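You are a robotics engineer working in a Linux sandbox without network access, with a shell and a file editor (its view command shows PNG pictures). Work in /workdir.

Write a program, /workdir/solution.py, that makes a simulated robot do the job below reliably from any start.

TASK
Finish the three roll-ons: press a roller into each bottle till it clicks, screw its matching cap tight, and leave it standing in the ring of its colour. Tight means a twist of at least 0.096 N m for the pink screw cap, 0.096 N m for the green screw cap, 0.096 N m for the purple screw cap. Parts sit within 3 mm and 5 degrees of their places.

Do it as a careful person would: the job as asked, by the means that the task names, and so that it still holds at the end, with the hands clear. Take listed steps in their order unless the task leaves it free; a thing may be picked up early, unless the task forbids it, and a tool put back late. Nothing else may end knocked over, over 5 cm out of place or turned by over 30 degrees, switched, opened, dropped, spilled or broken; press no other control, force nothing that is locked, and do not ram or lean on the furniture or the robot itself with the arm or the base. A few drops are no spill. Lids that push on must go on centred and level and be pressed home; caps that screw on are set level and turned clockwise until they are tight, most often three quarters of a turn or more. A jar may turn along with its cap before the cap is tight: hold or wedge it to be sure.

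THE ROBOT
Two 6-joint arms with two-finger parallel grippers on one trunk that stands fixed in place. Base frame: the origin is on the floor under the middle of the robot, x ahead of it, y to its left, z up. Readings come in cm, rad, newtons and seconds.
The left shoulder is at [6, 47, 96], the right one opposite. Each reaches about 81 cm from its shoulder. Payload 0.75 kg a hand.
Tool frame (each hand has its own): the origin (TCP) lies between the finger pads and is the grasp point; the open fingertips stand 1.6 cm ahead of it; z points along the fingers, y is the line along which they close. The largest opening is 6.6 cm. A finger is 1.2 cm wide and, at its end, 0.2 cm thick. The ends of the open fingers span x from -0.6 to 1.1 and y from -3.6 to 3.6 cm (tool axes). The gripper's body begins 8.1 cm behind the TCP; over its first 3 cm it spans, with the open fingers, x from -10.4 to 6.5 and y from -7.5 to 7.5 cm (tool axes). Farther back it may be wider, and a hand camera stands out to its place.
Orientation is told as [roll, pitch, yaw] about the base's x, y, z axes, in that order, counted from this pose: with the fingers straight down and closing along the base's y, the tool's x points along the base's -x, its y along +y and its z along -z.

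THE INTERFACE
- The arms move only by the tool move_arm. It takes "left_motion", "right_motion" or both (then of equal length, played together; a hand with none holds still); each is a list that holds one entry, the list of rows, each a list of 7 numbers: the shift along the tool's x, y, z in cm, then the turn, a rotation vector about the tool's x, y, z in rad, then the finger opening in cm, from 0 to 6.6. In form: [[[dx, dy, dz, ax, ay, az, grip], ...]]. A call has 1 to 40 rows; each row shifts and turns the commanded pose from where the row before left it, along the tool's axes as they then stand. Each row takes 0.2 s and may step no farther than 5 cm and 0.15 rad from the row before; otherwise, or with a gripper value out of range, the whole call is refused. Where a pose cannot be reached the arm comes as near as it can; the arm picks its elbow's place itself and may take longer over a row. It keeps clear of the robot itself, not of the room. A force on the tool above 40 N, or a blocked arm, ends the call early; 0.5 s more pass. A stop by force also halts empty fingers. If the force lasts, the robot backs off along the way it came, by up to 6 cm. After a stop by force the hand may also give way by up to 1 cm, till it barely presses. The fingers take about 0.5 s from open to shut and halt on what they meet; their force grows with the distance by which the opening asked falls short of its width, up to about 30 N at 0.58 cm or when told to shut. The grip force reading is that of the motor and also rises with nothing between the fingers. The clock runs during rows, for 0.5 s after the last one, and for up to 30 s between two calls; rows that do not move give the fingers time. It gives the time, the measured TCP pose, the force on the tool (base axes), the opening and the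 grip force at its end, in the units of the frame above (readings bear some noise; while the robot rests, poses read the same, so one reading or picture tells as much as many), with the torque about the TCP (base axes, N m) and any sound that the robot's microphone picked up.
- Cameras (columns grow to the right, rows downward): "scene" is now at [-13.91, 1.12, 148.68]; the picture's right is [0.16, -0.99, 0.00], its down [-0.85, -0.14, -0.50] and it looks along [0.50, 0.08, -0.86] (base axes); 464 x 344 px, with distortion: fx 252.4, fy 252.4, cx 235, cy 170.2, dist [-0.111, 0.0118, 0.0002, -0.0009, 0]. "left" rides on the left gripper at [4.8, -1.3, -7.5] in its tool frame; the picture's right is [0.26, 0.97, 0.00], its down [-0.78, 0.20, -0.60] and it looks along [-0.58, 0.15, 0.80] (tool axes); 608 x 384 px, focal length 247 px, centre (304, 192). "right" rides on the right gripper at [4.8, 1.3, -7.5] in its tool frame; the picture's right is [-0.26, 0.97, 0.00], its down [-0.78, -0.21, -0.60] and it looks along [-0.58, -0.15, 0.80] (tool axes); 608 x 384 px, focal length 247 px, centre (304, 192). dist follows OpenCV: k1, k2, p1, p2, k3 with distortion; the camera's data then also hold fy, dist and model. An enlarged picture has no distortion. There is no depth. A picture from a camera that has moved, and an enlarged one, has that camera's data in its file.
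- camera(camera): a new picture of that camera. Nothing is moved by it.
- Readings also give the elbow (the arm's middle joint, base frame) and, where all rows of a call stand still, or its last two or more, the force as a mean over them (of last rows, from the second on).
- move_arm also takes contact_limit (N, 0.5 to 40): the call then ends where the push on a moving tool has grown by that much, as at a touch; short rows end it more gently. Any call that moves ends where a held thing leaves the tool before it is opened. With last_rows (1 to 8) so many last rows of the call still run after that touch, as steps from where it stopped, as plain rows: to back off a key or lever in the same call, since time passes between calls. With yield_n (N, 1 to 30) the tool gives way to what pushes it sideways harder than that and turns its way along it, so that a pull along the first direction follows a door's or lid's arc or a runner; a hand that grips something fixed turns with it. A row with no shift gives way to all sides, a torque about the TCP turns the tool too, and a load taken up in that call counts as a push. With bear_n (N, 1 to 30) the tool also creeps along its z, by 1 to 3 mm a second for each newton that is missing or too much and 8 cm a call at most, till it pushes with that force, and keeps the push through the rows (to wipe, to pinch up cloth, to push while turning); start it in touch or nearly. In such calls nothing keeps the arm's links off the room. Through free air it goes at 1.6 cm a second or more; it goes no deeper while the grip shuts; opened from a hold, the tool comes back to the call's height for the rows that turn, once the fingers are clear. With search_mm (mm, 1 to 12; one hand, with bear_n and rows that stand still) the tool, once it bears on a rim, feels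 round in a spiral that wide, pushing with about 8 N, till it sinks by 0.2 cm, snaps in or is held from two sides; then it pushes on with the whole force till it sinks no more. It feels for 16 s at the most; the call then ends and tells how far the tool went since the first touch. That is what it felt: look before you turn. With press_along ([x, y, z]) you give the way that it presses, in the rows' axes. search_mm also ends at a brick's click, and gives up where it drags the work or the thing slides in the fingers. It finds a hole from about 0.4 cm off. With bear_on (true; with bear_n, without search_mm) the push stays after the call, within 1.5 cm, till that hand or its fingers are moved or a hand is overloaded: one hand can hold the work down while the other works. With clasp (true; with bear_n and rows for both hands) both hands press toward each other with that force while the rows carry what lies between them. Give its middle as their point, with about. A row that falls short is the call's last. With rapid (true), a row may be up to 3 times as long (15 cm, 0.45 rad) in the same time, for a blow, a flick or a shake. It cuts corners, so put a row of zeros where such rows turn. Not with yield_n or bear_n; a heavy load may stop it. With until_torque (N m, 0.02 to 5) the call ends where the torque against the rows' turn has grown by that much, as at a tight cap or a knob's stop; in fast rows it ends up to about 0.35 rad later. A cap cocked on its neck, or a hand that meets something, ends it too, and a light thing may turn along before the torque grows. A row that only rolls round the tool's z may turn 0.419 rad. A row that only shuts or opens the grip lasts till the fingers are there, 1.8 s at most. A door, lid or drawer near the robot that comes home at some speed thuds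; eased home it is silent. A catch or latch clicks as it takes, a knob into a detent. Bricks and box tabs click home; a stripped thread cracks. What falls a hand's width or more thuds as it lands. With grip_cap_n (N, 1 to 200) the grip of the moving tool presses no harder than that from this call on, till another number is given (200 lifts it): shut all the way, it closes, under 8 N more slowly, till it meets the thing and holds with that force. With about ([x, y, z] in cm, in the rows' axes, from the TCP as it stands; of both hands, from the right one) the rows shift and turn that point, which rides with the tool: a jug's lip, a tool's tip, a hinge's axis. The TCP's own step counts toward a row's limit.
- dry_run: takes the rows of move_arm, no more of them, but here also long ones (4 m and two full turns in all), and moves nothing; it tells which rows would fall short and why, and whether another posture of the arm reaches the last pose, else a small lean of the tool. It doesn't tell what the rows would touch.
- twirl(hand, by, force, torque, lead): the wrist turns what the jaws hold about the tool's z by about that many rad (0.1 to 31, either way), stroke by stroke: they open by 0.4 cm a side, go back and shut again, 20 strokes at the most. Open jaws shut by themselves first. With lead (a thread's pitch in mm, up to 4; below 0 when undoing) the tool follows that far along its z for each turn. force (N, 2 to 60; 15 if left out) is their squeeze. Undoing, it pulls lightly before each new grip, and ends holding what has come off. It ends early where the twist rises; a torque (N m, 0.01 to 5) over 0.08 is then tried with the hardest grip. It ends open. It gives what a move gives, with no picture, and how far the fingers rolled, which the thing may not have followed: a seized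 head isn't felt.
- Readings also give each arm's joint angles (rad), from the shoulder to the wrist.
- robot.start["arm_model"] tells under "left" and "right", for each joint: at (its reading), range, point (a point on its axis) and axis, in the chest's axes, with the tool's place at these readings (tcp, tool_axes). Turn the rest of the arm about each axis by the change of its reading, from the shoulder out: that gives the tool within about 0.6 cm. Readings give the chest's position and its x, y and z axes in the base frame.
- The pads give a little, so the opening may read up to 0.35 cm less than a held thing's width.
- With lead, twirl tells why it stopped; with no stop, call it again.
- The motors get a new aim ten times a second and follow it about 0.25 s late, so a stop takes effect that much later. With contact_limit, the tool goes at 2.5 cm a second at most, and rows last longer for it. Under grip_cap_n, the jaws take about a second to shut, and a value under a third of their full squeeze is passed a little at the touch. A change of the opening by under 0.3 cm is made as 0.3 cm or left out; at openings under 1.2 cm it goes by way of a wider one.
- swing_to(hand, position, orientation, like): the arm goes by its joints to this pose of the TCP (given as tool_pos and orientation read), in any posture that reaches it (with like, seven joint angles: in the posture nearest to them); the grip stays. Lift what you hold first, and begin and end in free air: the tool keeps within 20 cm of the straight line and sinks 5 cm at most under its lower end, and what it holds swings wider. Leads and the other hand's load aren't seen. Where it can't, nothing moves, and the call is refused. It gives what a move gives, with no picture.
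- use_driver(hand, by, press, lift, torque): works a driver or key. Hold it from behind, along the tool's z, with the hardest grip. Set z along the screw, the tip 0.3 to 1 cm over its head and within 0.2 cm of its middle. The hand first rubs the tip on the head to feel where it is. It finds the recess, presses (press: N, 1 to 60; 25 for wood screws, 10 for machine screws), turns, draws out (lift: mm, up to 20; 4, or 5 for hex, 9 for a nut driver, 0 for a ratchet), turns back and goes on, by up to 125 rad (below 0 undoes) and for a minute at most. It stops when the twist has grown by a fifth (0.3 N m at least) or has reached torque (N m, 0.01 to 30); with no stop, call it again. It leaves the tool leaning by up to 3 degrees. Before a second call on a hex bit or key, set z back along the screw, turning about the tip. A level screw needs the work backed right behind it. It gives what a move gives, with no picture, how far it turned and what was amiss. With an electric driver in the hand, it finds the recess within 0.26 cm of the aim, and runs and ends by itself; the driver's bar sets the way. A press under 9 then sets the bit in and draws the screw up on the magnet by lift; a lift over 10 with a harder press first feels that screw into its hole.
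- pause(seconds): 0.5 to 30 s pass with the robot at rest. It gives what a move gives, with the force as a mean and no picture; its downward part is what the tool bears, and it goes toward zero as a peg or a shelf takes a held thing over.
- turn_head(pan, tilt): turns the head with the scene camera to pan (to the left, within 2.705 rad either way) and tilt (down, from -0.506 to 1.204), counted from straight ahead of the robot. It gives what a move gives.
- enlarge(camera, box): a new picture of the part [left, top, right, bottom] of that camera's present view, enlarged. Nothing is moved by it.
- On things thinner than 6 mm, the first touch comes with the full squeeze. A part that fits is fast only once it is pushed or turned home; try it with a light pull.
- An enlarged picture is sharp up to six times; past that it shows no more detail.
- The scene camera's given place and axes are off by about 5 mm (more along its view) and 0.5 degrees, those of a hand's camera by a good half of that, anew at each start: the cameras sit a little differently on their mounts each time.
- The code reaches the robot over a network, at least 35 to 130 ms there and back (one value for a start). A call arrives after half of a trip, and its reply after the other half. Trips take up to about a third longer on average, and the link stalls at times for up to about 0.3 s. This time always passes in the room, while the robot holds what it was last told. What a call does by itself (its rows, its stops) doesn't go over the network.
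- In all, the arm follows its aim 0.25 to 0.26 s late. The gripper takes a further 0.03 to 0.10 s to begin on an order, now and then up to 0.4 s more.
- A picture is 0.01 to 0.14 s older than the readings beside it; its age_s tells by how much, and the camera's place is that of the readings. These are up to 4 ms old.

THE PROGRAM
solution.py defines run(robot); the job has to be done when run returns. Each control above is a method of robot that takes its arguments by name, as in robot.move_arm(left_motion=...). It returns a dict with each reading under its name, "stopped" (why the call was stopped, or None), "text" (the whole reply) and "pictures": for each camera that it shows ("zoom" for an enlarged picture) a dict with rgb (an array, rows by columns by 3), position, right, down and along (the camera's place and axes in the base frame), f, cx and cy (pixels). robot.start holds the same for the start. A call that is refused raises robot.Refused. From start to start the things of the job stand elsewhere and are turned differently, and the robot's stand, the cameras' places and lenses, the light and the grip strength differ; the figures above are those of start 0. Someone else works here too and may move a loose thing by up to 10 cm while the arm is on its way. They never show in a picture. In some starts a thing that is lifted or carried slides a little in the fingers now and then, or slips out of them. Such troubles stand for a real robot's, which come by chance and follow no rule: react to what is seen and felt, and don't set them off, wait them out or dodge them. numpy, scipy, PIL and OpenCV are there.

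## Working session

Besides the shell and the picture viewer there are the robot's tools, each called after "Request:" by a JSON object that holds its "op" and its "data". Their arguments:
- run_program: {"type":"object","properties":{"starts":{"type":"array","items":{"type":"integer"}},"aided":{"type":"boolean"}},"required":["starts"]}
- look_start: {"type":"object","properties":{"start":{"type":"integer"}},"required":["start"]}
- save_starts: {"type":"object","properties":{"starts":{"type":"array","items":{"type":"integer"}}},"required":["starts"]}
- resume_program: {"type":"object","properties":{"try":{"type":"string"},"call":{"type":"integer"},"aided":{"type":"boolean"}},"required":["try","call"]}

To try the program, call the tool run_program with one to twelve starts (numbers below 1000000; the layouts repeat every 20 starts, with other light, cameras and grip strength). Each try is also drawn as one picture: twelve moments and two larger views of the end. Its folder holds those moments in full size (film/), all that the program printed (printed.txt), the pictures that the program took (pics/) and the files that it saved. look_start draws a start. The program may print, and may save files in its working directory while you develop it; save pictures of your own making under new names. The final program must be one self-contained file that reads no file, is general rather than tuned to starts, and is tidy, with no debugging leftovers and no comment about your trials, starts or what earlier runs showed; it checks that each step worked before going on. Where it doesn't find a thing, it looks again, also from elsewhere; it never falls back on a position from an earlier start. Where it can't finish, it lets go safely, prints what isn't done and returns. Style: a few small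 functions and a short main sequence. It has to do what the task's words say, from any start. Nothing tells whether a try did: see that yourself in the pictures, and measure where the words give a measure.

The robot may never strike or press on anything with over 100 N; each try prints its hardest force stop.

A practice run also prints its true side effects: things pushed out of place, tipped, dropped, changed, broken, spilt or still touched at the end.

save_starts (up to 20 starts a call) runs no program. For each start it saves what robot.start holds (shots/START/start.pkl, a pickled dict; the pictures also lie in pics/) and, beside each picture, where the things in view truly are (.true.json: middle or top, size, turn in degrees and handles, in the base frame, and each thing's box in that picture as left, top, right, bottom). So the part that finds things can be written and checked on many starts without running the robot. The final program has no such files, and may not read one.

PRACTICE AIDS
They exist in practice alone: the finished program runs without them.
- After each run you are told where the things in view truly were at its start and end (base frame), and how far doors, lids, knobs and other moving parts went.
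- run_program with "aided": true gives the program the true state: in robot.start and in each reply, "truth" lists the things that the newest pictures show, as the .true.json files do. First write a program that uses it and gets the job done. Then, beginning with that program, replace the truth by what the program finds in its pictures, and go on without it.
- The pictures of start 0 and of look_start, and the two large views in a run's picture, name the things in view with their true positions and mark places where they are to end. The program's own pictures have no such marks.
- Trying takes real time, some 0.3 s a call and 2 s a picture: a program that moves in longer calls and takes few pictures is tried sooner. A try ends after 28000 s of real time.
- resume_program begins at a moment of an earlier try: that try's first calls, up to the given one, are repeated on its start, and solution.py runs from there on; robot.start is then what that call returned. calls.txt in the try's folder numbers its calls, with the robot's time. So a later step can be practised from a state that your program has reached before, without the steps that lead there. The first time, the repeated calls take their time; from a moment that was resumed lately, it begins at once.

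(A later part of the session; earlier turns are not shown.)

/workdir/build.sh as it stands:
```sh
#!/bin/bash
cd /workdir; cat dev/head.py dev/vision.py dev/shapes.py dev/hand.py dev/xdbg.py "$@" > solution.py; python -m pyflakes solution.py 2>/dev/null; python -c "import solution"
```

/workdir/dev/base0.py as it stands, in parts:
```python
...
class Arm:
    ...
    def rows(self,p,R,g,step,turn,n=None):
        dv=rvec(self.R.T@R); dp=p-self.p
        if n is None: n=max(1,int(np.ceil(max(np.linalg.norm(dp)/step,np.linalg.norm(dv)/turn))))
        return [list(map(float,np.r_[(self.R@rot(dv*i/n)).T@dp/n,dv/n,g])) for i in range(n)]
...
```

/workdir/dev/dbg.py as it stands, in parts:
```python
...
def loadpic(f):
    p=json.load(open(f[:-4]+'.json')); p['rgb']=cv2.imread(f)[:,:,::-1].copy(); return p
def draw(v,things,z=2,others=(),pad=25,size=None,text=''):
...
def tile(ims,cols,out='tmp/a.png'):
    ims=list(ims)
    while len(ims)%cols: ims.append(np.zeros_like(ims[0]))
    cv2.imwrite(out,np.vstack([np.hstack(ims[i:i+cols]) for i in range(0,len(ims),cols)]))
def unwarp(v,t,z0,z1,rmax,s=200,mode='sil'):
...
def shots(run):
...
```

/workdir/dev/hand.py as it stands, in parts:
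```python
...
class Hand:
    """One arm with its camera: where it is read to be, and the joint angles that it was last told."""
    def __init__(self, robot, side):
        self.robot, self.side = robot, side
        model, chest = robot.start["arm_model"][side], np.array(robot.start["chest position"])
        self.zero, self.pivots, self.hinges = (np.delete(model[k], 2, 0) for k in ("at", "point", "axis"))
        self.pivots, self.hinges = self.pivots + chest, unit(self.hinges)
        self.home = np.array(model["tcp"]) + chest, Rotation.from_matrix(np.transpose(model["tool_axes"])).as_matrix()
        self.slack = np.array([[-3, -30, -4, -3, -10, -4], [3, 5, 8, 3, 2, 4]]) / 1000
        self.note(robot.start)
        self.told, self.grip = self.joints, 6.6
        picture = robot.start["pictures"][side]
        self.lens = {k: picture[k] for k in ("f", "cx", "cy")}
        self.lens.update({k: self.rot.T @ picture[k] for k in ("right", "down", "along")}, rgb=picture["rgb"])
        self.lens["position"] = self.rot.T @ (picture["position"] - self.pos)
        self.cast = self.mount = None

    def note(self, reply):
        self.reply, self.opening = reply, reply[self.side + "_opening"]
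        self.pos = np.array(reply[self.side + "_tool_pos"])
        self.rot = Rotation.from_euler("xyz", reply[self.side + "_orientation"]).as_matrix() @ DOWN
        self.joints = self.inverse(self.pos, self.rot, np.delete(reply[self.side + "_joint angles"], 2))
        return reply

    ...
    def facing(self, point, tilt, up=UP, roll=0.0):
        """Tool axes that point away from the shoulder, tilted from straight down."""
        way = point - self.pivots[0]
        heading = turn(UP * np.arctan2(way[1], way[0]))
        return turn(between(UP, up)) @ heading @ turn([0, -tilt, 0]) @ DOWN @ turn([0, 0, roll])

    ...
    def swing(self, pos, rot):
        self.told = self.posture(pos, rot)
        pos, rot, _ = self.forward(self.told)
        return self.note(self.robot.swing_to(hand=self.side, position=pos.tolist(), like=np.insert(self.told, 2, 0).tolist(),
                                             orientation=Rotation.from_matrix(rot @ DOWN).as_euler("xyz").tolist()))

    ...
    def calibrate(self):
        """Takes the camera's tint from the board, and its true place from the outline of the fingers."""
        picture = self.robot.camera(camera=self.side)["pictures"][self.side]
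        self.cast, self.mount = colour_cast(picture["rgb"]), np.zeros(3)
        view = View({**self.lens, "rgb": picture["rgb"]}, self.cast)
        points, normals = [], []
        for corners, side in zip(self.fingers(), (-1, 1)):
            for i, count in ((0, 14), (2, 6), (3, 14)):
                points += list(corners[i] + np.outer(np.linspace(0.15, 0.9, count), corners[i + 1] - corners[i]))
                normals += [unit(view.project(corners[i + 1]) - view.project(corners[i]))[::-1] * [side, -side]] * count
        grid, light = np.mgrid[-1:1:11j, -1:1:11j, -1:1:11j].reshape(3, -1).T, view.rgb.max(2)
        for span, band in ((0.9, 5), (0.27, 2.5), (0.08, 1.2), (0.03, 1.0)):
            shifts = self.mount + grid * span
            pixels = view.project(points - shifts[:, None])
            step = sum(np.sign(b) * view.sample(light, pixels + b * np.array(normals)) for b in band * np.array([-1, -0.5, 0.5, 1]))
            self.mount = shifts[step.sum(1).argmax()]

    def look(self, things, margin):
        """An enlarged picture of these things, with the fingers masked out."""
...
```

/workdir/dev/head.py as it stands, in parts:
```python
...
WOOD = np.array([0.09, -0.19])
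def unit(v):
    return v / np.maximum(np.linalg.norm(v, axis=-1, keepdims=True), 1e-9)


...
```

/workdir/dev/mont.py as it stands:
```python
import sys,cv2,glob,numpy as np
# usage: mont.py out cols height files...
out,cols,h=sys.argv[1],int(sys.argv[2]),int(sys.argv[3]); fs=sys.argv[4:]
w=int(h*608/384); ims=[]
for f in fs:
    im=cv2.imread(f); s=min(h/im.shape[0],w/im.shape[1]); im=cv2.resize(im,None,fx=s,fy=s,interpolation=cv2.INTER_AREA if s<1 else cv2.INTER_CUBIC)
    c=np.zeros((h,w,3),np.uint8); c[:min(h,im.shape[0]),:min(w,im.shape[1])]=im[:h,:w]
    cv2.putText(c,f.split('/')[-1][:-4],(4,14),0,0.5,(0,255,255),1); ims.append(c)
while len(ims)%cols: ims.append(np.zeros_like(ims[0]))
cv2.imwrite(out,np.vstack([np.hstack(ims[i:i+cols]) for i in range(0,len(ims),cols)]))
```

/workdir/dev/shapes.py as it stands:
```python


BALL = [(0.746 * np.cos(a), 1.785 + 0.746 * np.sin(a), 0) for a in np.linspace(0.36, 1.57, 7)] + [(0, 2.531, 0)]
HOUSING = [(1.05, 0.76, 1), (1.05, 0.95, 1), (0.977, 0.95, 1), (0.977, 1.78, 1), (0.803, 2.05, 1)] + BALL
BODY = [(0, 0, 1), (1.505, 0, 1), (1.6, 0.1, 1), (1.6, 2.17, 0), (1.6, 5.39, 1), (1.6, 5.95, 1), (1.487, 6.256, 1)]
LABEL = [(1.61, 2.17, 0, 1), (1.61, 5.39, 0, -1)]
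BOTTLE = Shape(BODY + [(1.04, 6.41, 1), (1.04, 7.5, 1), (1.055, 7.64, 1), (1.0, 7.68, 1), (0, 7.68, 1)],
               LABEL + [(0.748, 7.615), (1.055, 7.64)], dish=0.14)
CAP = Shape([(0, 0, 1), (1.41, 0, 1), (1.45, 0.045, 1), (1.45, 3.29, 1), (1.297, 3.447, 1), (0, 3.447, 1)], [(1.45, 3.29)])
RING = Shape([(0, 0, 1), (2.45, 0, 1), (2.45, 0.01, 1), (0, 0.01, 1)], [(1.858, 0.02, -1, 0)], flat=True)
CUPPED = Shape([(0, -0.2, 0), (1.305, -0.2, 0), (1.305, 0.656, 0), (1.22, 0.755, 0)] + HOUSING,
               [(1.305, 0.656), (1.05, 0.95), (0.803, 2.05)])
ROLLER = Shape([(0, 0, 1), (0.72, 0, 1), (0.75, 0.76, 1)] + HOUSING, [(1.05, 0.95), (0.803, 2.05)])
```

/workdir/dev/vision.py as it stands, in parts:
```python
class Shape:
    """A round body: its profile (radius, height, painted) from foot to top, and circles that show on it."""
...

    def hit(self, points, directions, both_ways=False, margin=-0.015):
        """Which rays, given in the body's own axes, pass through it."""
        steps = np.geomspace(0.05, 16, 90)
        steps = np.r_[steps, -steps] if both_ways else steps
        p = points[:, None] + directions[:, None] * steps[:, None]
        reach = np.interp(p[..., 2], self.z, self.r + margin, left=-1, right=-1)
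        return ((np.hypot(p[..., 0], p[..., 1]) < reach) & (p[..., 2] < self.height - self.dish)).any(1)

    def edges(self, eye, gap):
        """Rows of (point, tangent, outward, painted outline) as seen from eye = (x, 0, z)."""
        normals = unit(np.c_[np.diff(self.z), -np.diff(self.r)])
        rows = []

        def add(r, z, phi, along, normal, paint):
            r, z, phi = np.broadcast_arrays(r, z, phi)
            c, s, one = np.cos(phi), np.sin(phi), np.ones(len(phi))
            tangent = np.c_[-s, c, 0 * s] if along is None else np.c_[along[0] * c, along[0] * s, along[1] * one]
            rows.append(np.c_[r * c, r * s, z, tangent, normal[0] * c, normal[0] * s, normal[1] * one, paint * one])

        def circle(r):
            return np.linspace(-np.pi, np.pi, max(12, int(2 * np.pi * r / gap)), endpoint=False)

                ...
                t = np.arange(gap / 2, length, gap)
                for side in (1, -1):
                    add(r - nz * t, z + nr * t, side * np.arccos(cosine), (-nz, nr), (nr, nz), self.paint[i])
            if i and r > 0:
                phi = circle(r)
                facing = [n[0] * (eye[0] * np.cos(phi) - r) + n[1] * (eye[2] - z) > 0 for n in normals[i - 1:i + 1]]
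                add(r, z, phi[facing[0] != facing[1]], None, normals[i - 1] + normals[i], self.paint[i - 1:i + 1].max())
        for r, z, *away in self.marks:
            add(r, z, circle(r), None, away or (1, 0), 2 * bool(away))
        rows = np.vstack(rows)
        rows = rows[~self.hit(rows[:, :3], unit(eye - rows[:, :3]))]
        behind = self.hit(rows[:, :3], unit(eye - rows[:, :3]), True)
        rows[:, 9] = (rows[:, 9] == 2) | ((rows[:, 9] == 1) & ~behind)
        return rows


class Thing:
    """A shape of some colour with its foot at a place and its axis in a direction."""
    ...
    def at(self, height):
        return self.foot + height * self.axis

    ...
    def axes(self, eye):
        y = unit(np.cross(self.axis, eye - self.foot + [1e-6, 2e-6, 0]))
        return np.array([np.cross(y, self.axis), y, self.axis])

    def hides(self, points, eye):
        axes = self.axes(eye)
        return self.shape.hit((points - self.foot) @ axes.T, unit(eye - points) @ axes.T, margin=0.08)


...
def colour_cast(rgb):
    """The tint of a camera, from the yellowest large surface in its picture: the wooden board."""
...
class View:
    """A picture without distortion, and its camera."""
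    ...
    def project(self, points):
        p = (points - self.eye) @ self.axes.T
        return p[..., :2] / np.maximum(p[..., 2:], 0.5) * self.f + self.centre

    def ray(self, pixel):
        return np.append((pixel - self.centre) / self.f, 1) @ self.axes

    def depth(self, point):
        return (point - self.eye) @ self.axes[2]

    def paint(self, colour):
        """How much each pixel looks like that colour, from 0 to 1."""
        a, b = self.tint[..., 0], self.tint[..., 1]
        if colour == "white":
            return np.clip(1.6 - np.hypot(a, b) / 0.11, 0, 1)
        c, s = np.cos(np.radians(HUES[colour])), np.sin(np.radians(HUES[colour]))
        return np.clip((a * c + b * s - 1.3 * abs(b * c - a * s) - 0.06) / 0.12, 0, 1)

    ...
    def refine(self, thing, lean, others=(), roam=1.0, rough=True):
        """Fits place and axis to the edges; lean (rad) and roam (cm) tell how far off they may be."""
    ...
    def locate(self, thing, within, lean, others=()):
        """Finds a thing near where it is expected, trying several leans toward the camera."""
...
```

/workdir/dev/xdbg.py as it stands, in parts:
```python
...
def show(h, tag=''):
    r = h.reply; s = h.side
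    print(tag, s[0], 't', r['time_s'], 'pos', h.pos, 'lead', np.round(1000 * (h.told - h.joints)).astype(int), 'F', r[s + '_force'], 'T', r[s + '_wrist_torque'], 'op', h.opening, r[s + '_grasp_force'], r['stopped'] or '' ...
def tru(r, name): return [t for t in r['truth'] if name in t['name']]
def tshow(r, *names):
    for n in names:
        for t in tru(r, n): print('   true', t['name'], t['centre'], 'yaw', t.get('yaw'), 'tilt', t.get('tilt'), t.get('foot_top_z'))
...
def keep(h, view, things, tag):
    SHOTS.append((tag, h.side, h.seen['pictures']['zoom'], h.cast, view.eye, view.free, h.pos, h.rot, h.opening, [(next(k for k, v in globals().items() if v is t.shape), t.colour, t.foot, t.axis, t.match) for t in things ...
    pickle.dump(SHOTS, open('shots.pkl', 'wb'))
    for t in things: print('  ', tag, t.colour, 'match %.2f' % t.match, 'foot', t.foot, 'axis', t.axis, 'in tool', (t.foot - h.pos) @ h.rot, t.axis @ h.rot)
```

View /workdir/tmp/a.png

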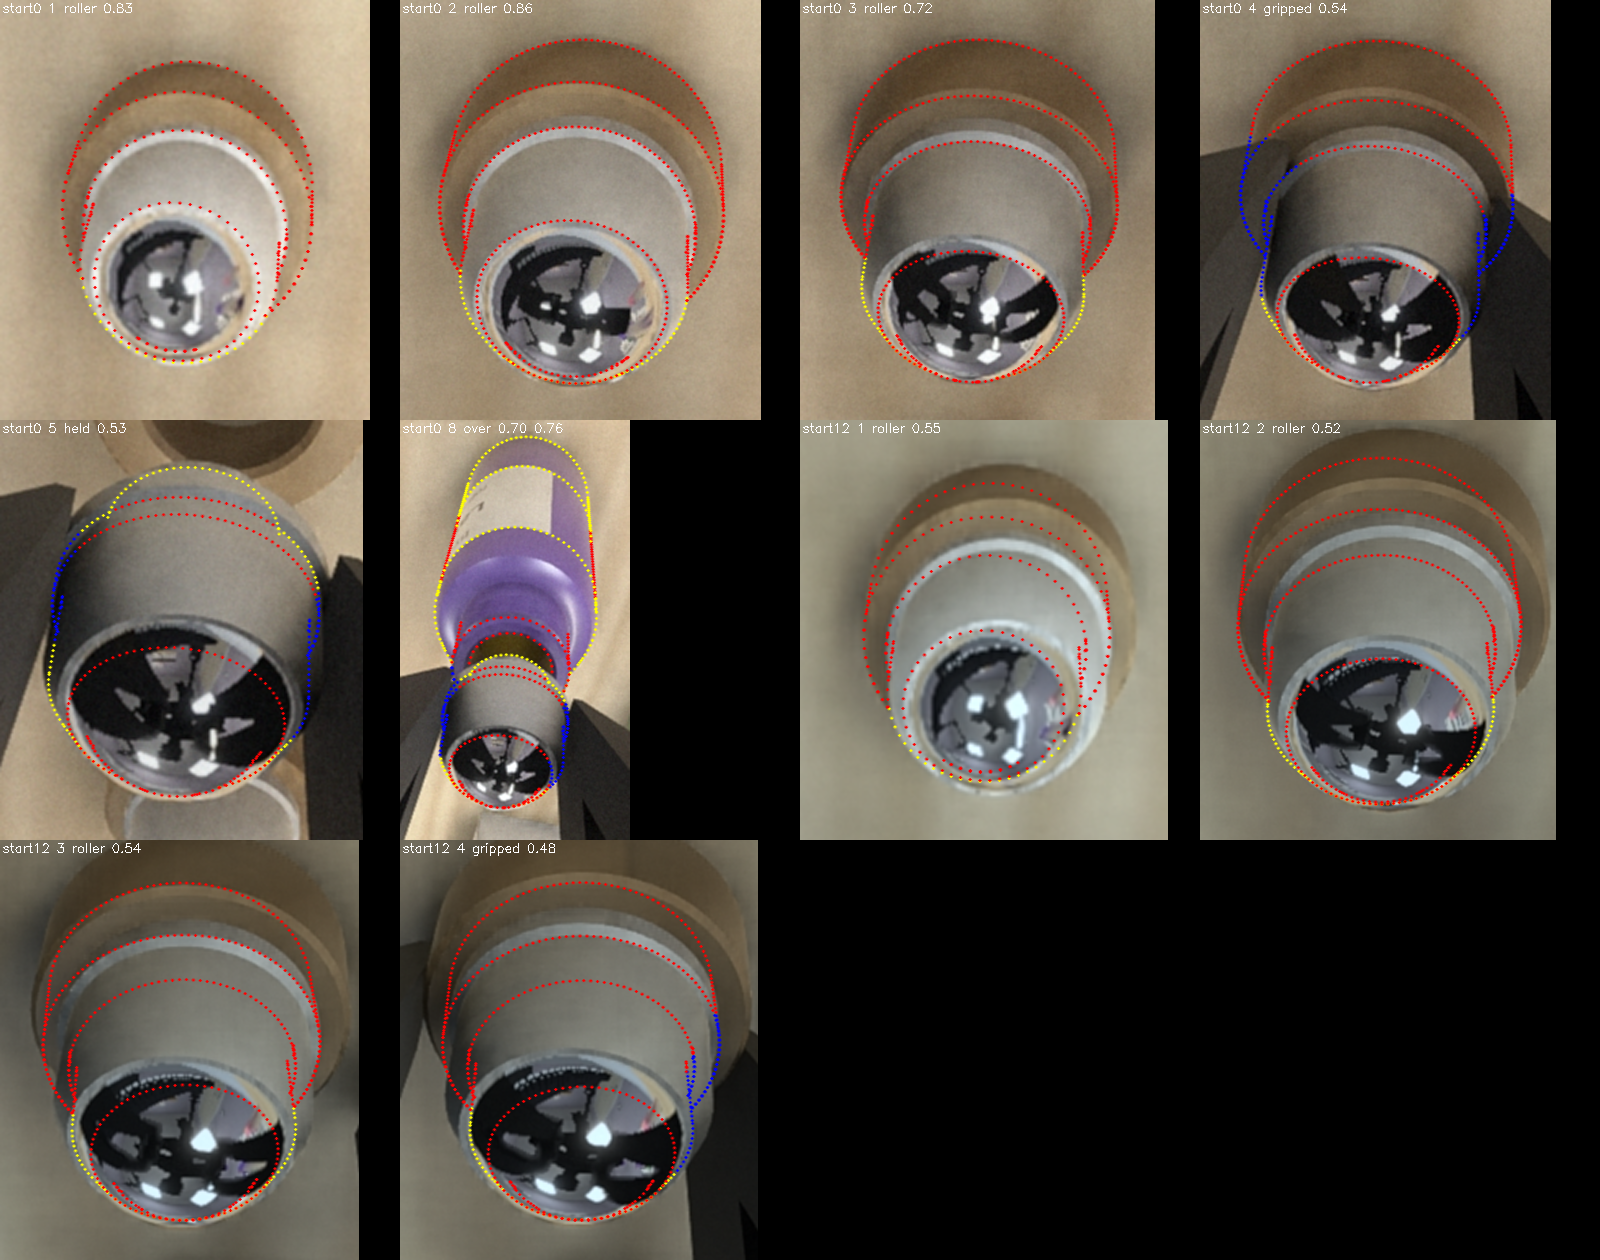

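```bash
cd /workdir; cat > dev/e6.py <<'E'


def run(robot):
    L = Hand(robot, 'left'); R = Hand(robot, 'right')
    L.grip = 0; L.mount = np.array([-.16, .22, .26]); L.cast = np.zeros(2)
    p = np.array([38., 2, 92]); L.swing(p, L.facing(p, 0.2)); show(L)
    p = np.array([50., -15, 92]); R.swing(p, R.facing(p, 0.4)); R.calibrate()
    t = Thing(ROLLER, 'white', L.pos + L.rot @ [.3, 0, 2.8])
    r = robot.camera(camera='left'); t.foot = np.array(max((x['centre'] for x in tru(r, 'roller')), key=lambda c: c[2])) - [0, 0, 1.25]; print(t.foot)
    for tilt, back, dz in ((1.05, 6, 0.5), (1.2, 6, -2.0)):
        rot = R.facing(t.foot, tilt); p = t.at(1) - rot[:, 2] * back + [0, 0, dz]
        R.swing(p, rot); show(R)
        v = R.look([t], 1.5); keep(R, v, [t], 'side'); tshow(R.seen, 'roller')
        t2 = v.locate(t, 2, .05); v = R.look([t2], 0.3); keep(R, v, [t2], 'side')
E
./build.sh dev/e6.py; sed -n 24,28p runs/007_start0/calls.txt
```

```text
24 25.6 s enlarge
25 27.6 s move_arm
26 27.7 s enlarge
27 29.0 s swing_to
28 30.0 s swing_to
```

Request:
{"op": "resume_program", "data": {"try": "007_start0", "call": 27, "aided": true}}

```text
start 0: the program crashed; ended at 29 s after 0 calls; force stops 0; side effects: roller is still touched; picture: runs/008_start0/film.png
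truly, at the start (base frame, cm): counter stand middle [56.5, -4.4, 76.2], turned -47.0 degrees; rose bottle middle [40.4, 16.8, 78.7], turned -47.0 degrees; mint bottle middle [48.2, 8.3, 78.7], turned -47.0 degrees; lavender bottle middle [39.5, 8.2, 78.7], turned -47.0 degrees; roller middle [30.0, 5.2, 76.4], turned -47.0 degrees; pink screw cap middle [64.0, -28.1, 76.6], turned -47.0 degrees; roller middle [33.7, 1.1, 76.4], turned -47.0 degrees; green screw cap middle [73.4, -22.8, 76.6], turned -47.0 degrees; roller middle [37.5, -2.9, 76.4], turned -47.0 degrees; purple screw cap middle [64.0, -19.2, 76.6], turned -47.0 degrees; roll-on kit board middle [53.9, -6.8, 74.9], turned -47.0 degrees
truly, at the end (base frame, cm): counter stand middle [56.5, -4.4, 76.2], turned -47.0 degrees; rose bottle middle [40.4, 16.8, 78.7], turned -47.0 degrees; mint bottle middle [48.2, 8.3, 78.7], turned -47.0 degrees; lavender bottle middle [39.5, 8.2, 78.7], turned -47.0 degrees; roller middle [29.2, 5.6, 85.7], turned -48.0 degrees; pink screw cap middle [64.0, -28.1, 76.6], turned -47.0 degrees; roller middle [33.7, 1.1, 76.4], turned -47.0 degrees; green screw cap middle [73.4, -22.8, 76.6], turned -47.0 degrees; roller middle [37.5, -2.9, 76.4], turned -47.0 degrees; purple screw cap middle [64.0, -19.2, 76.6], turned -47.0 degrees; roll-on kit board middle [53.9, -6.8, 74.9], turned -47.0 degrees
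Traceback (most recent call last):
  File "solution.py", line 438, in run
    L = Hand(robot, 'left'); R = Hand(robot, 'right')
  File "solution.py", line 284, in __init__
    picture = robot.start["pictures"][side]
              ~~~~~~~~~~~~~~~~~~~~~~~^^^^^^
KeyError: 'left'
```

```bash
cd /workdir; python - <<'E'
s=open('dev/hand.py').read()
a=s.index('        picture = robot.start["pictures"][side]'); b=s.index('        self.cast = self.mount = None')
s=s[:a]+s[b:].replace("self.cast = self.mount = None","self.lens = self.cast = self.mount = None",1)
s=s.replace('''        picture = self.robot.camera(camera=self.side)["pictures"][self.side]
        self.cast, self.mount = colour_cast(picture["rgb"]), np.zeros(3)
        view = View({**self.lens, "rgb": picture["rgb"]}, self.cast)
''','''        self.note(self.robot.pause(seconds=1))
        picture = self.robot.camera(camera=self.side)["pictures"][self.side]
        self.lens = {**picture, **{k: picture[k] @ self.rot for k in ("right", "down", "along")}}
        self.lens["position"] = (picture["position"] - self.pos) @ self.rot
        self.cast, self.mount = colour_cast(picture["rgb"]), np.zeros(3)
        view = View(self.lens, self.cast)
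''')
open('dev/hand.py','w').write(s)
E
./build.sh dev/e6.py
```

```text
(no output)
```

Request:
{"op": "resume_program", "data": {"try": "007_start0", "call": 27, "aided": true}}

```text
start 0: the program ran to its end; ended at 39 s after 11 calls; force stops 0; side effects: roller is still touched; picture: runs/009_start0/film.png
truly, at the start (base frame, cm): counter stand middle [56.5, -4.4, 76.2], turned -47.0 degrees; rose bottle middle [40.4, 16.8, 78.7], turned -47.0 degrees; mint bottle middle [48.2, 8.3, 78.7], turned -47.0 degrees; lavender bottle middle [39.5, 8.2, 78.7], turned -47.0 degrees; roller middle [30.0, 5.2, 76.4], turned -47.0 degrees; pink screw cap middle [64.0, -28.1, 76.6], turned -47.0 degrees; roller middle [33.7, 1.1, 76.4], turned -47.0 degrees; green screw cap middle [73.4, -22.8, 76.6], turned -47.0 degrees; roller middle [37.5, -2.9, 76.4], turned -47.0 degrees; purple screw cap middle [64.0, -19.2, 76.6], turned -47.0 degrees; roll-on kit board middle [53.9, -6.8, 74.9], turned -47.0 degrees
truly, at the end (base frame, cm): counter stand middle [56.5, -4.4, 76.2], turned -47.0 degrees; rose bottle middle [40.4, 16.8, 78.7], turned -47.0 degrees; mint bottle middle [48.2, 8.3, 78.7], turned -47.0 degrees; lavender bottle middle [39.5, 8.2, 78.7], turned -47.0 degrees; roller middle [37.9, 2.6, 90.2], turned -43.0 degrees; pink screw cap middle [64.0, -28.1, 76.6], turned -47.0 degrees; roller middle [33.7, 1.1, 76.4], turned -47.0 degrees; green screw cap middle [73.4, -22.8, 76.6], turned -47.0 degrees; roller middle [37.5, -2.9, 76.4], turned -47.0 degrees; purple screw cap middle [64.0, -19.2, 76.6], turned -47.0 degrees; roll-on kit board middle [53.9, -6.8, 74.9], turned -47.0 degrees; roll-on leaflet middle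 [81.0, 14.6, 87.3], turned -48.0 degrees
 l t 30.2 pos [37.73  2.26 91.2 ] lead [ -2  -3 -20   2   8  -6] F [-5.1, 7.0, -1.1] T [-0.09, -0.09, 0.01] op 1.92 30.3  
[37.9   2.6  88.95]
 r t 36.4 pos [35.18 -1.82 92.69] lead [  3 -14   7  14 -15 -13] F [2.0, 2.2, 1.4] T [-0.12, 0.07, 0.03] op 6.6 0.0  
   side white match 0.00 foot [37.9   2.6  88.95] axis [0. 0. 1.] in tool [0.5  0.14 6.36] [-0.86  0.   -0.52]
   true roller [37.9, 2.6, 90.2] yaw -43.0 tilt 3 [88.9, 91.6]
   true roller [33.7, 1.1, 76.4] yaw -47.0 tilt 0 [75.1, 77.6]
   true roller [37.5, -2.9, 76.4] yaw -47.0 tilt 0 [75.1, 77.6]
   side white match 0.30 foot [37.98  0.33 89.12] axis [-0.03  0.02  1.  ] in tool [ 1.28 -1.14  4.69] [-0.86  0.04 -0.52]
 r t 38.3 pos [35.   -2.08 89.94] lead [  2  -4   6   0 -12  -1] F [1.4, 1.3, 3.3] T [-0.11, 0.06, 0.0] op 6.6 0.1  
   side white match 0.00 foot [37.9   2.6  88.95] axis [0. 0. 1.] in tool [-1.16  0.15  5.47] [-0.93  0.   -0.37]
   true roller [37.9, 2.6, 90.2] yaw -43.0 tilt 3 [88.9, 91.6]
   true roller [33.7, 1.1, 76.4] yaw -47.0 tilt 0 [75.1, 77.6]
   true roller [37.5, -2.9, 76.4] yaw -47.0 tilt 0 [75.1, 77.6]
   side white match 0.36 foot [39.83  3.29 88.73] axis [-0.02 -0.07  1.  ] in tool [-1.62 -1.09  7.08] [-0.9  -0.02 -0.44]
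```

```bash
cd /workdir; ls runs/009_start0/pics/*.png; python dev/mont.py tmp/a.png 2 460 runs/009_start0/pics/*zoom.png
```

```text
runs/009_start0/pics/038_right.png
runs/009_start0/pics/039_left.png
runs/009_start0/pics/041_zoom.png
runs/009_start0/pics/042_zoom.png
runs/009_start0/pics/044_zoom.png
runs/009_start0/pics/045_zoom.png
```

View /workdir/tmp/a.png

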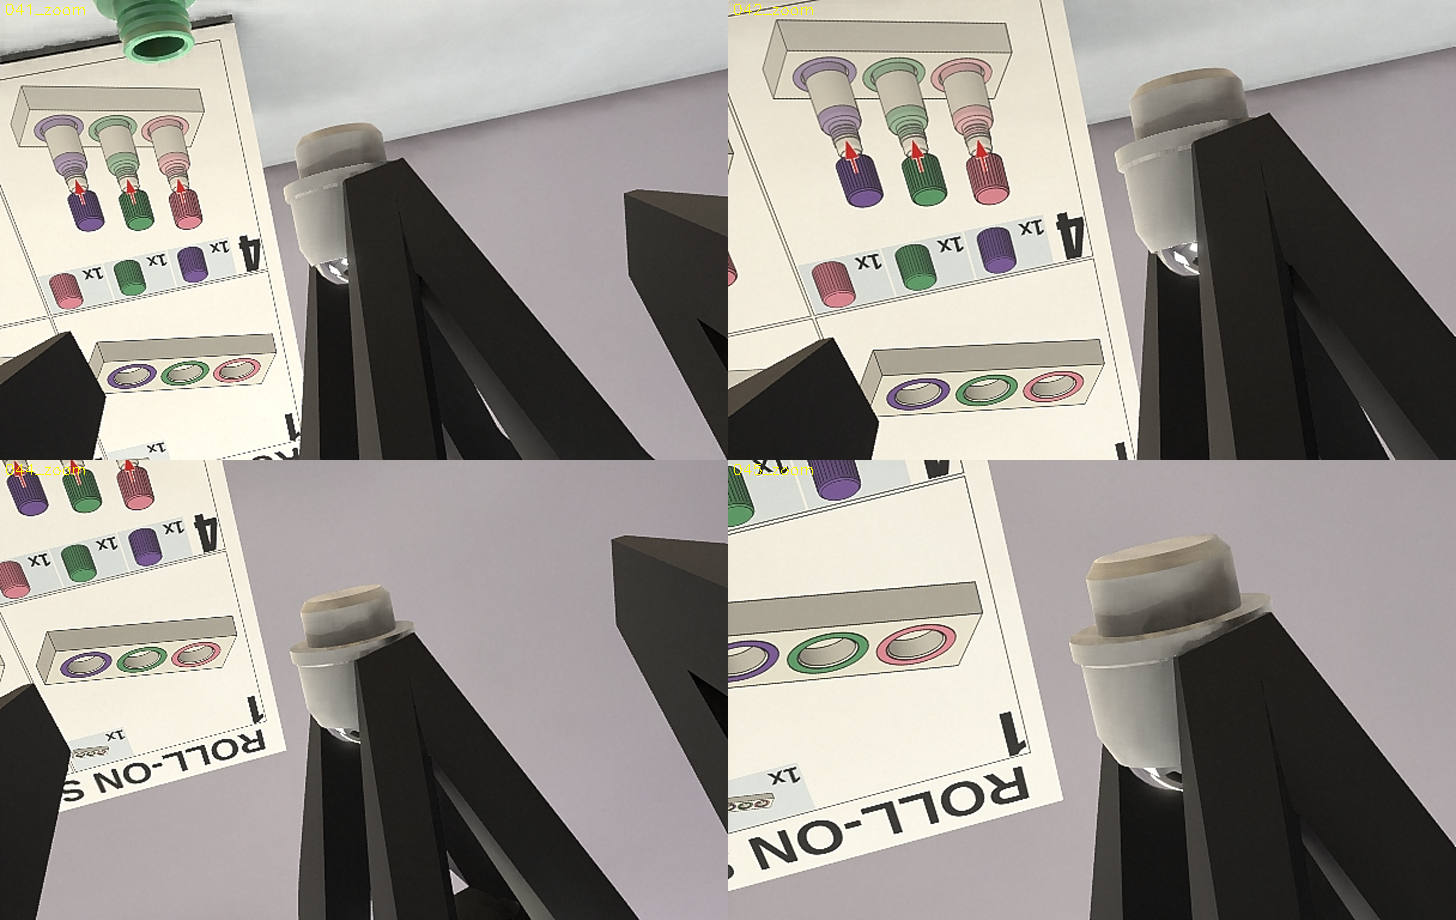

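```bash
cd /workdir; cat > tmp/t4.py <<'E'
for f in 'head vision shapes dbg calib'.split(): exec(open(f'dev/{f}.py').read())
S=shots('009_start0')
def mk(p): return Shape([(0,0,1),(p['p0'],0,1),(p['rp'],p['p1'],1),(p['rp'],p['f0'],1),(1.05,p['f0'],1),(1.05,p['f1'],1),(p['rh0'],p['f1'],1),(p['rh'],p['h1'],1),(p['rl'],p['h2'],1),(p['rl']-.08,p['h2'],1)]+[(p['rb']*np.cos(a),p['zb']+p['rb']*np.sin(a),1) for a in np.linspace(.5,1.57,7)],[(1.05,p['f0']),(1.05,p['f1']),(p['rp'],p['p1'])])
par=dict(p0=.66,rp=.75,p1=.14,f0=.7,f1=.9,rh0=.97,rh=.95,h1=1.65,rl=.8,h2=2.05,rb=.76,zb=1.75)
obs=[]
for i,a,b,w in ((3,(1157,552),(1187,781),206),(1,(1186,77),(1202,275),146)):
    v=S[i][0]; k=384/460; off=np.array([728,460*(i==3)]); a=(np.array(a)-off)*k; b=(np.array(b)-off)*k; d=v.f*2.1/(w*k)
    foot=v.eye+v.ray(a)*d
    t=Thing(mk(par),'white',foot,S[0][1][0].axis); v.free=((cv2.erode(cv2.GaussianBlur(v.rgb.max(2),(0,0),1),np.ones((7,7)))>75)).astype(np.uint8)
    print(v.project(t.at(2.5)),b)
    for _ in range(3): t=v.refine(t,.15,rough=False)
    obs.append([v,t]); print(t.match,t.axis)
ims=[draw(v,[t],size=(500,600)) for v,t in obs]
u=[cv2.resize(unwarp(v,t,-.2,2.8,1.25),(500,600)) for v,t in obs]
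tile(ims+u,2)
E
python tmp/t4.py
```

```text
[404.3 272.2] [383.17 267.97]
0.8384401114206128 [0.07 0.04 1.  ]
[414.14 207.68] [395.69 229.57]
0.42641509433962266 [-0.07  0.04  1.  ]
eye [14.04  0.   -1.39]
eye [15.62  0.    4.59]
```

View /workdir/tmp/a.png

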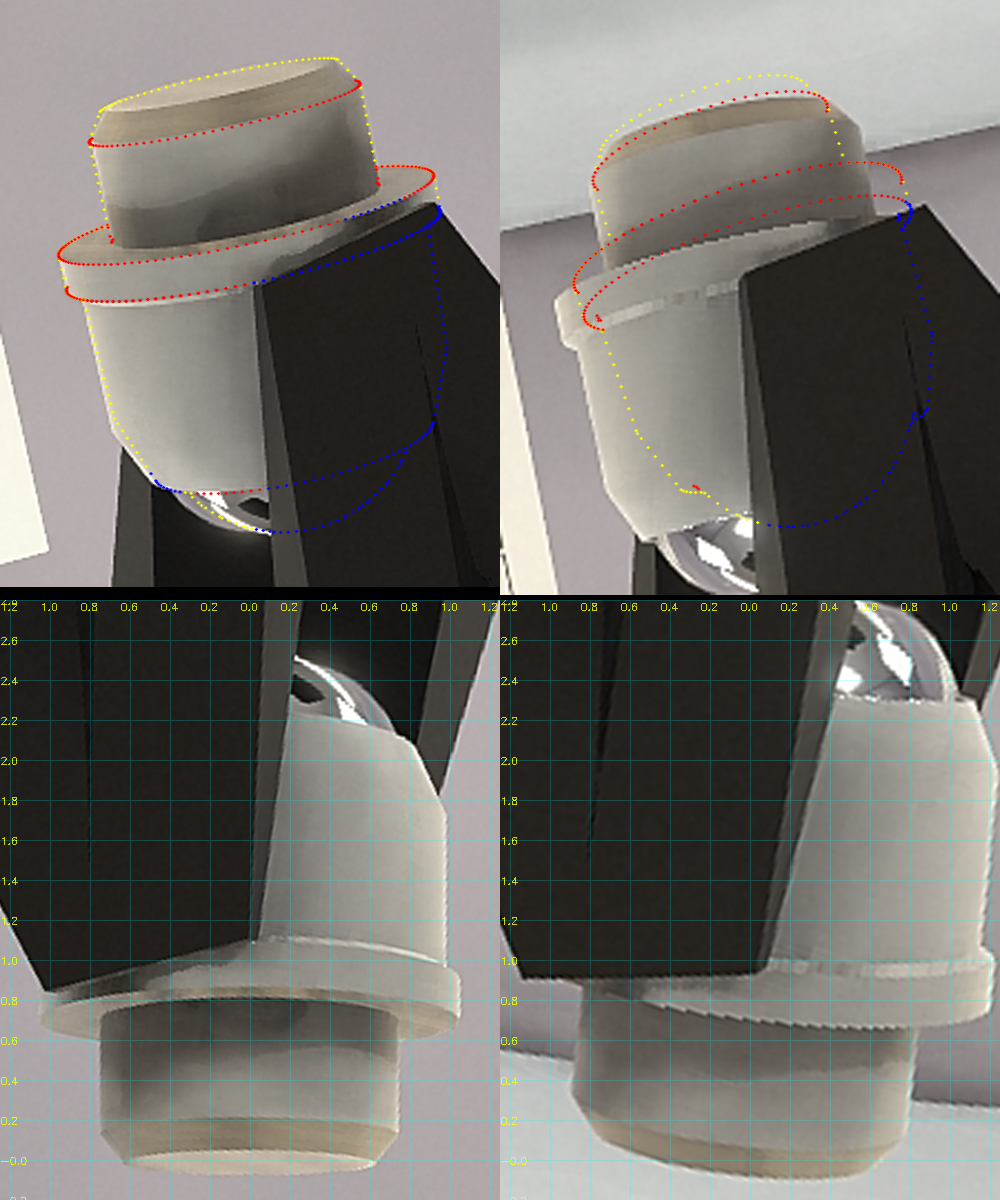

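```bash
cd /workdir; cat > tmp/t5.py <<'E'
for f in 'head vision shapes dbg calib'.split(): exec(open(f'dev/{f}.py').read())
V=[shots('007_start0')[i] for i in (1,3,5,8)]+[shots('007_start12')[i] for i in (1,2,3,4)]
V=[(v,T[0]) for v,T in V]
for s in (14,3,6,17):
    T,pics=pk(s); v=View(pics[5][2],colour_cast(pics[4][2]['rgb'])); V.append((v,v.locate(Thing(CUPPED,'white',tr(T,'roller')+[0,0,.2]),2.5,.03)))
ims=[]
for v,t in V:
    y=v.tint@unit(WOOD); c=v.project(t.at(1)).astype(int); h=int(2*v.f/v.depth(t.at(1))); 
    cut=lambda im: cv2.resize(cv2.getRectSubPix(im.astype(np.uint8),(2*h,2*h),tuple(map(float,c))),(200,200),interpolation=cv2.INTER_AREA)
    ims+=[cut(v.rgb[...,::-1]),cut(cv2.applyColorMap(np.clip((y+.1)/.8*255,0,255).astype(np.uint8),cv2.COLORMAP_TURBO))]
tile(ims,8)
E
python tmp/t5.py
```

```text
(no output)
```

View /workdir/tmp/a.png

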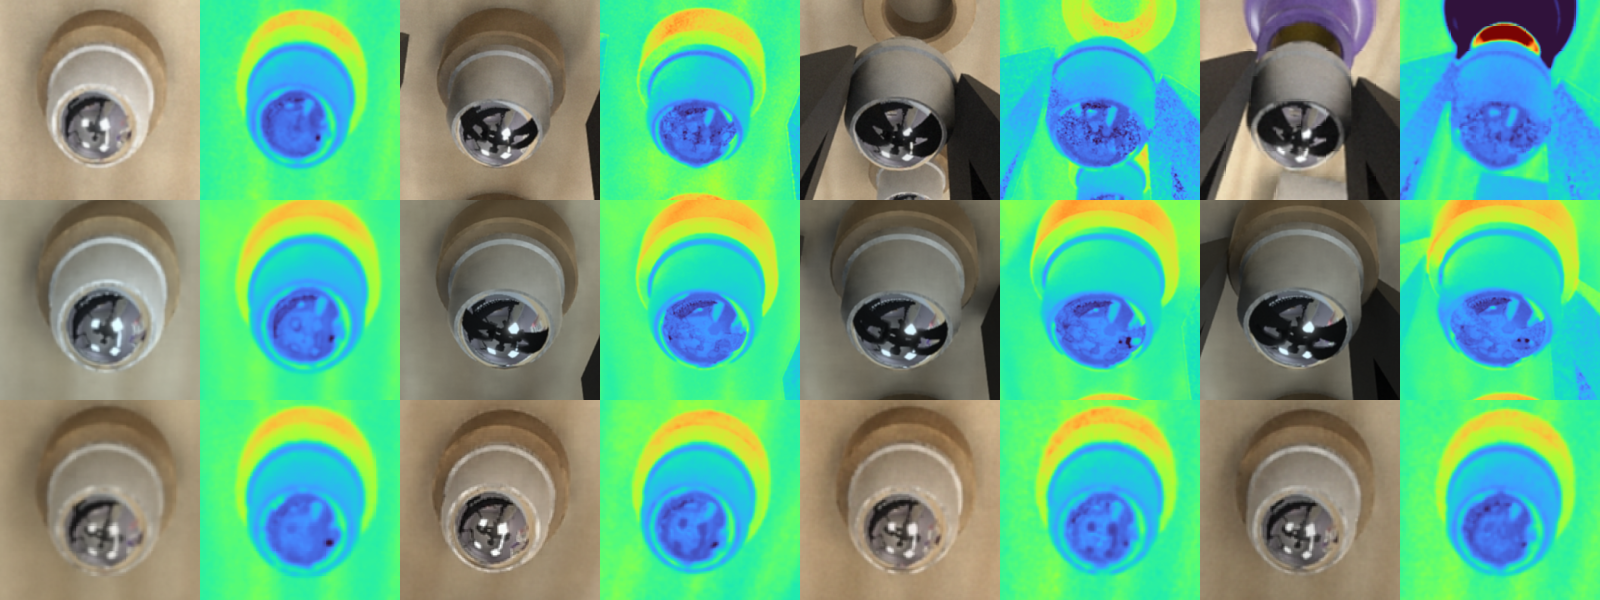

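```bash
cd /workdir; python - <<'E'
s=open('dev/vision.py').read()
a=s.index('    def hit('); b=s.index('    def edges(')
s=s[:a]+'''    def hit(self, points, directions, margin=-0.015):
        """Which rays, given in the body's own axes, pass through it, and the paint that they meet."""
        p = points[:, None] + directions[:, None] * np.geomspace(0.05, 16, 90)[:, None]
        reach = np.interp(p[..., 2], self.z, self.r + margin, left=-1, right=-1)
        inside = (np.hypot(p[..., 0], p[..., 1]) < reach) & (p[..., 2] < self.height - self.dish)
        heights = p[np.arange(len(p)), inside.argmax(1), 2]
        return inside.any(1), inside.any(1) * self.paint[np.searchsorted(self.z, heights) - 1]

'''+s[b:]
s=s.replace('''        rows = rows[~self.hit(rows[:, :3], unit(eye - rows[:, :3]))]
        behind = self.hit(rows[:, :3], unit(eye - rows[:, :3]), True)
        rows[:, 9] = (rows[:, 9] == 2) | ((rows[:, 9] == 1) & ~behind)
        return rows''','''        rows = rows[~self.hit(rows[:, :3], unit(eye - rows[:, :3]))[0]]
        rows[:, 9] -= self.hit(rows[:, :3], unit(rows[:, :3] - eye))[1]
        rows[rows[:, 9] < 0, 6:] *= -1
        return rows''')
s=s.replace("add(r, z, circle(r), None, away or (1, 0), 2 * bool(away))","add(r, z, circle(r), None, away or (1, 0), 2 if away else np.nan)")
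s=s.replace("unit(eye - points) @ axes.T, margin=0.08)","unit(eye - points) @ axes.T, margin=0.08)[0]")
s=s.replace("return np.clip(1.6 - np.hypot(a, b) / 0.11, 0, 1)","return np.clip((0.32 - np.hypot(a, b)) / 0.2, -1, 1)")
open('dev/vision.py','w').write(s)
E
cat > tmp/t5.py <<'E'
for f in 'head vision shapes dbg calib'.split(): exec(open(f'dev/{f}.py').read())
def top(p): return [(1.05,.7,1),(1.05,p['f1'],1),(p['rh'],p['f2'],1),(p['rh'],p['h1'],1),(p['rl'],p['h2'],1),(.72,p['h2'],1)]+[(.78*np.cos(a),1.73+.78*np.sin(a),1) for a in (.6,.8,1,1.2,1.4)]+[(0,2.51,1)]
def mk(p): return Shape([(0,-.2,-1),(p['rc'],-.2,-1),(p['rc'],p['c0'],-1),(p['rc2'],.7,-1)]+top(p),[(p['rc'],p['c0']),(1.05,.7,0,-1),(1.05,p['f1']),(p['rh'],p['f2']),(p['rl'],p['h2'])])
par=dict(rc=1.305,c0=.6,rc2=1.22,f1=.9,f2=.95,rh=.98,h1=1.7,rl=.82,h2=2.05)
obs=[]
for v,T in [shots('007_start0')[i] for i in (1,2,3)]+[shots('007_start12')[i] for i in (1,2,3)]:
    obs.append([v,v.locate(Thing(mk(par),'white',T[0].foot,shots('007_start0' if len(obs)<3 else '007_start12')[0][1][0].axis),1.5,.03)])
for s in SS:
    T,pics=pk(s); v=View(pics[5][2],colour_cast(pics[4][2]['rgb'])); obs.append([v,v.locate(Thing(mk(par),'white',tr(T,'roller')+[0,0,.2]),2.5,.08)])
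for f,p in [('004_start0/pics/182',[37.5,-2.9]),('004_start0/pics/183',[33.7,1.1])]:
    v=View(loadpic(f'runs/{f}_zoom.png'),np.zeros(2)); obs.append([v,v.locate(Thing(mk(par),'white',p+[75.1]),1.5,.08)])
print([round(t.match,2) for v,t in obs])
calibrate(mk,par,obs,rounds=4)
tile([draw(v,[t],size=(300,350),text=f'{t.match:.2f} {t.axis}',pad=12) for v,t in obs],6)
E
python tmp/t5.py
```

```text
[np.float64(0.79), np.float64(0.88), np.float64(0.81), np.float64(0.77), np.float64(0.86), np.float64(0.82), np.float64(0.77), np.float64(0.81), np.float64(0.78), np.float64(0.76), np.float64(0.82), np.float64(0.75), np.float64(0.77), np.float64(0.8), np.float64(0.77), np.float64(0.77)]
0 match 0.795 {'rc': 1.301, 'c0': 0.626, 'rc2': 1.228, 'f1': 0.899, 'f2': 0.947, 'rh': 0.978, 'h1': 1.698, 'rl': 0.824, 'h2': 2.046}
1 match 0.829 {'rc': 1.299, 'c0': 0.634, 'rc2': 1.237, 'f1': 0.898, 'f2': 0.944, 'rh': 0.977, 'h1': 1.696, 'rl': 0.828, 'h2': 2.039}
2 match 0.834 {'rc': 1.299, 'c0': 0.636, 'rc2': 1.242, 'f1': 0.899, 'f2': 0.942, 'rh': 0.975, 'h1': 1.704, 'rl': 0.831, 'h2': 2.036}
3 match 0.835 {'rc': 1.299, 'c0': 0.636, 'rc2': 1.244, 'f1': 0.899, 'f2': 0.94, 'rh': 0.974, 'h1': 1.709, 'rl': 0.832, 'h2': 2.033}
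```

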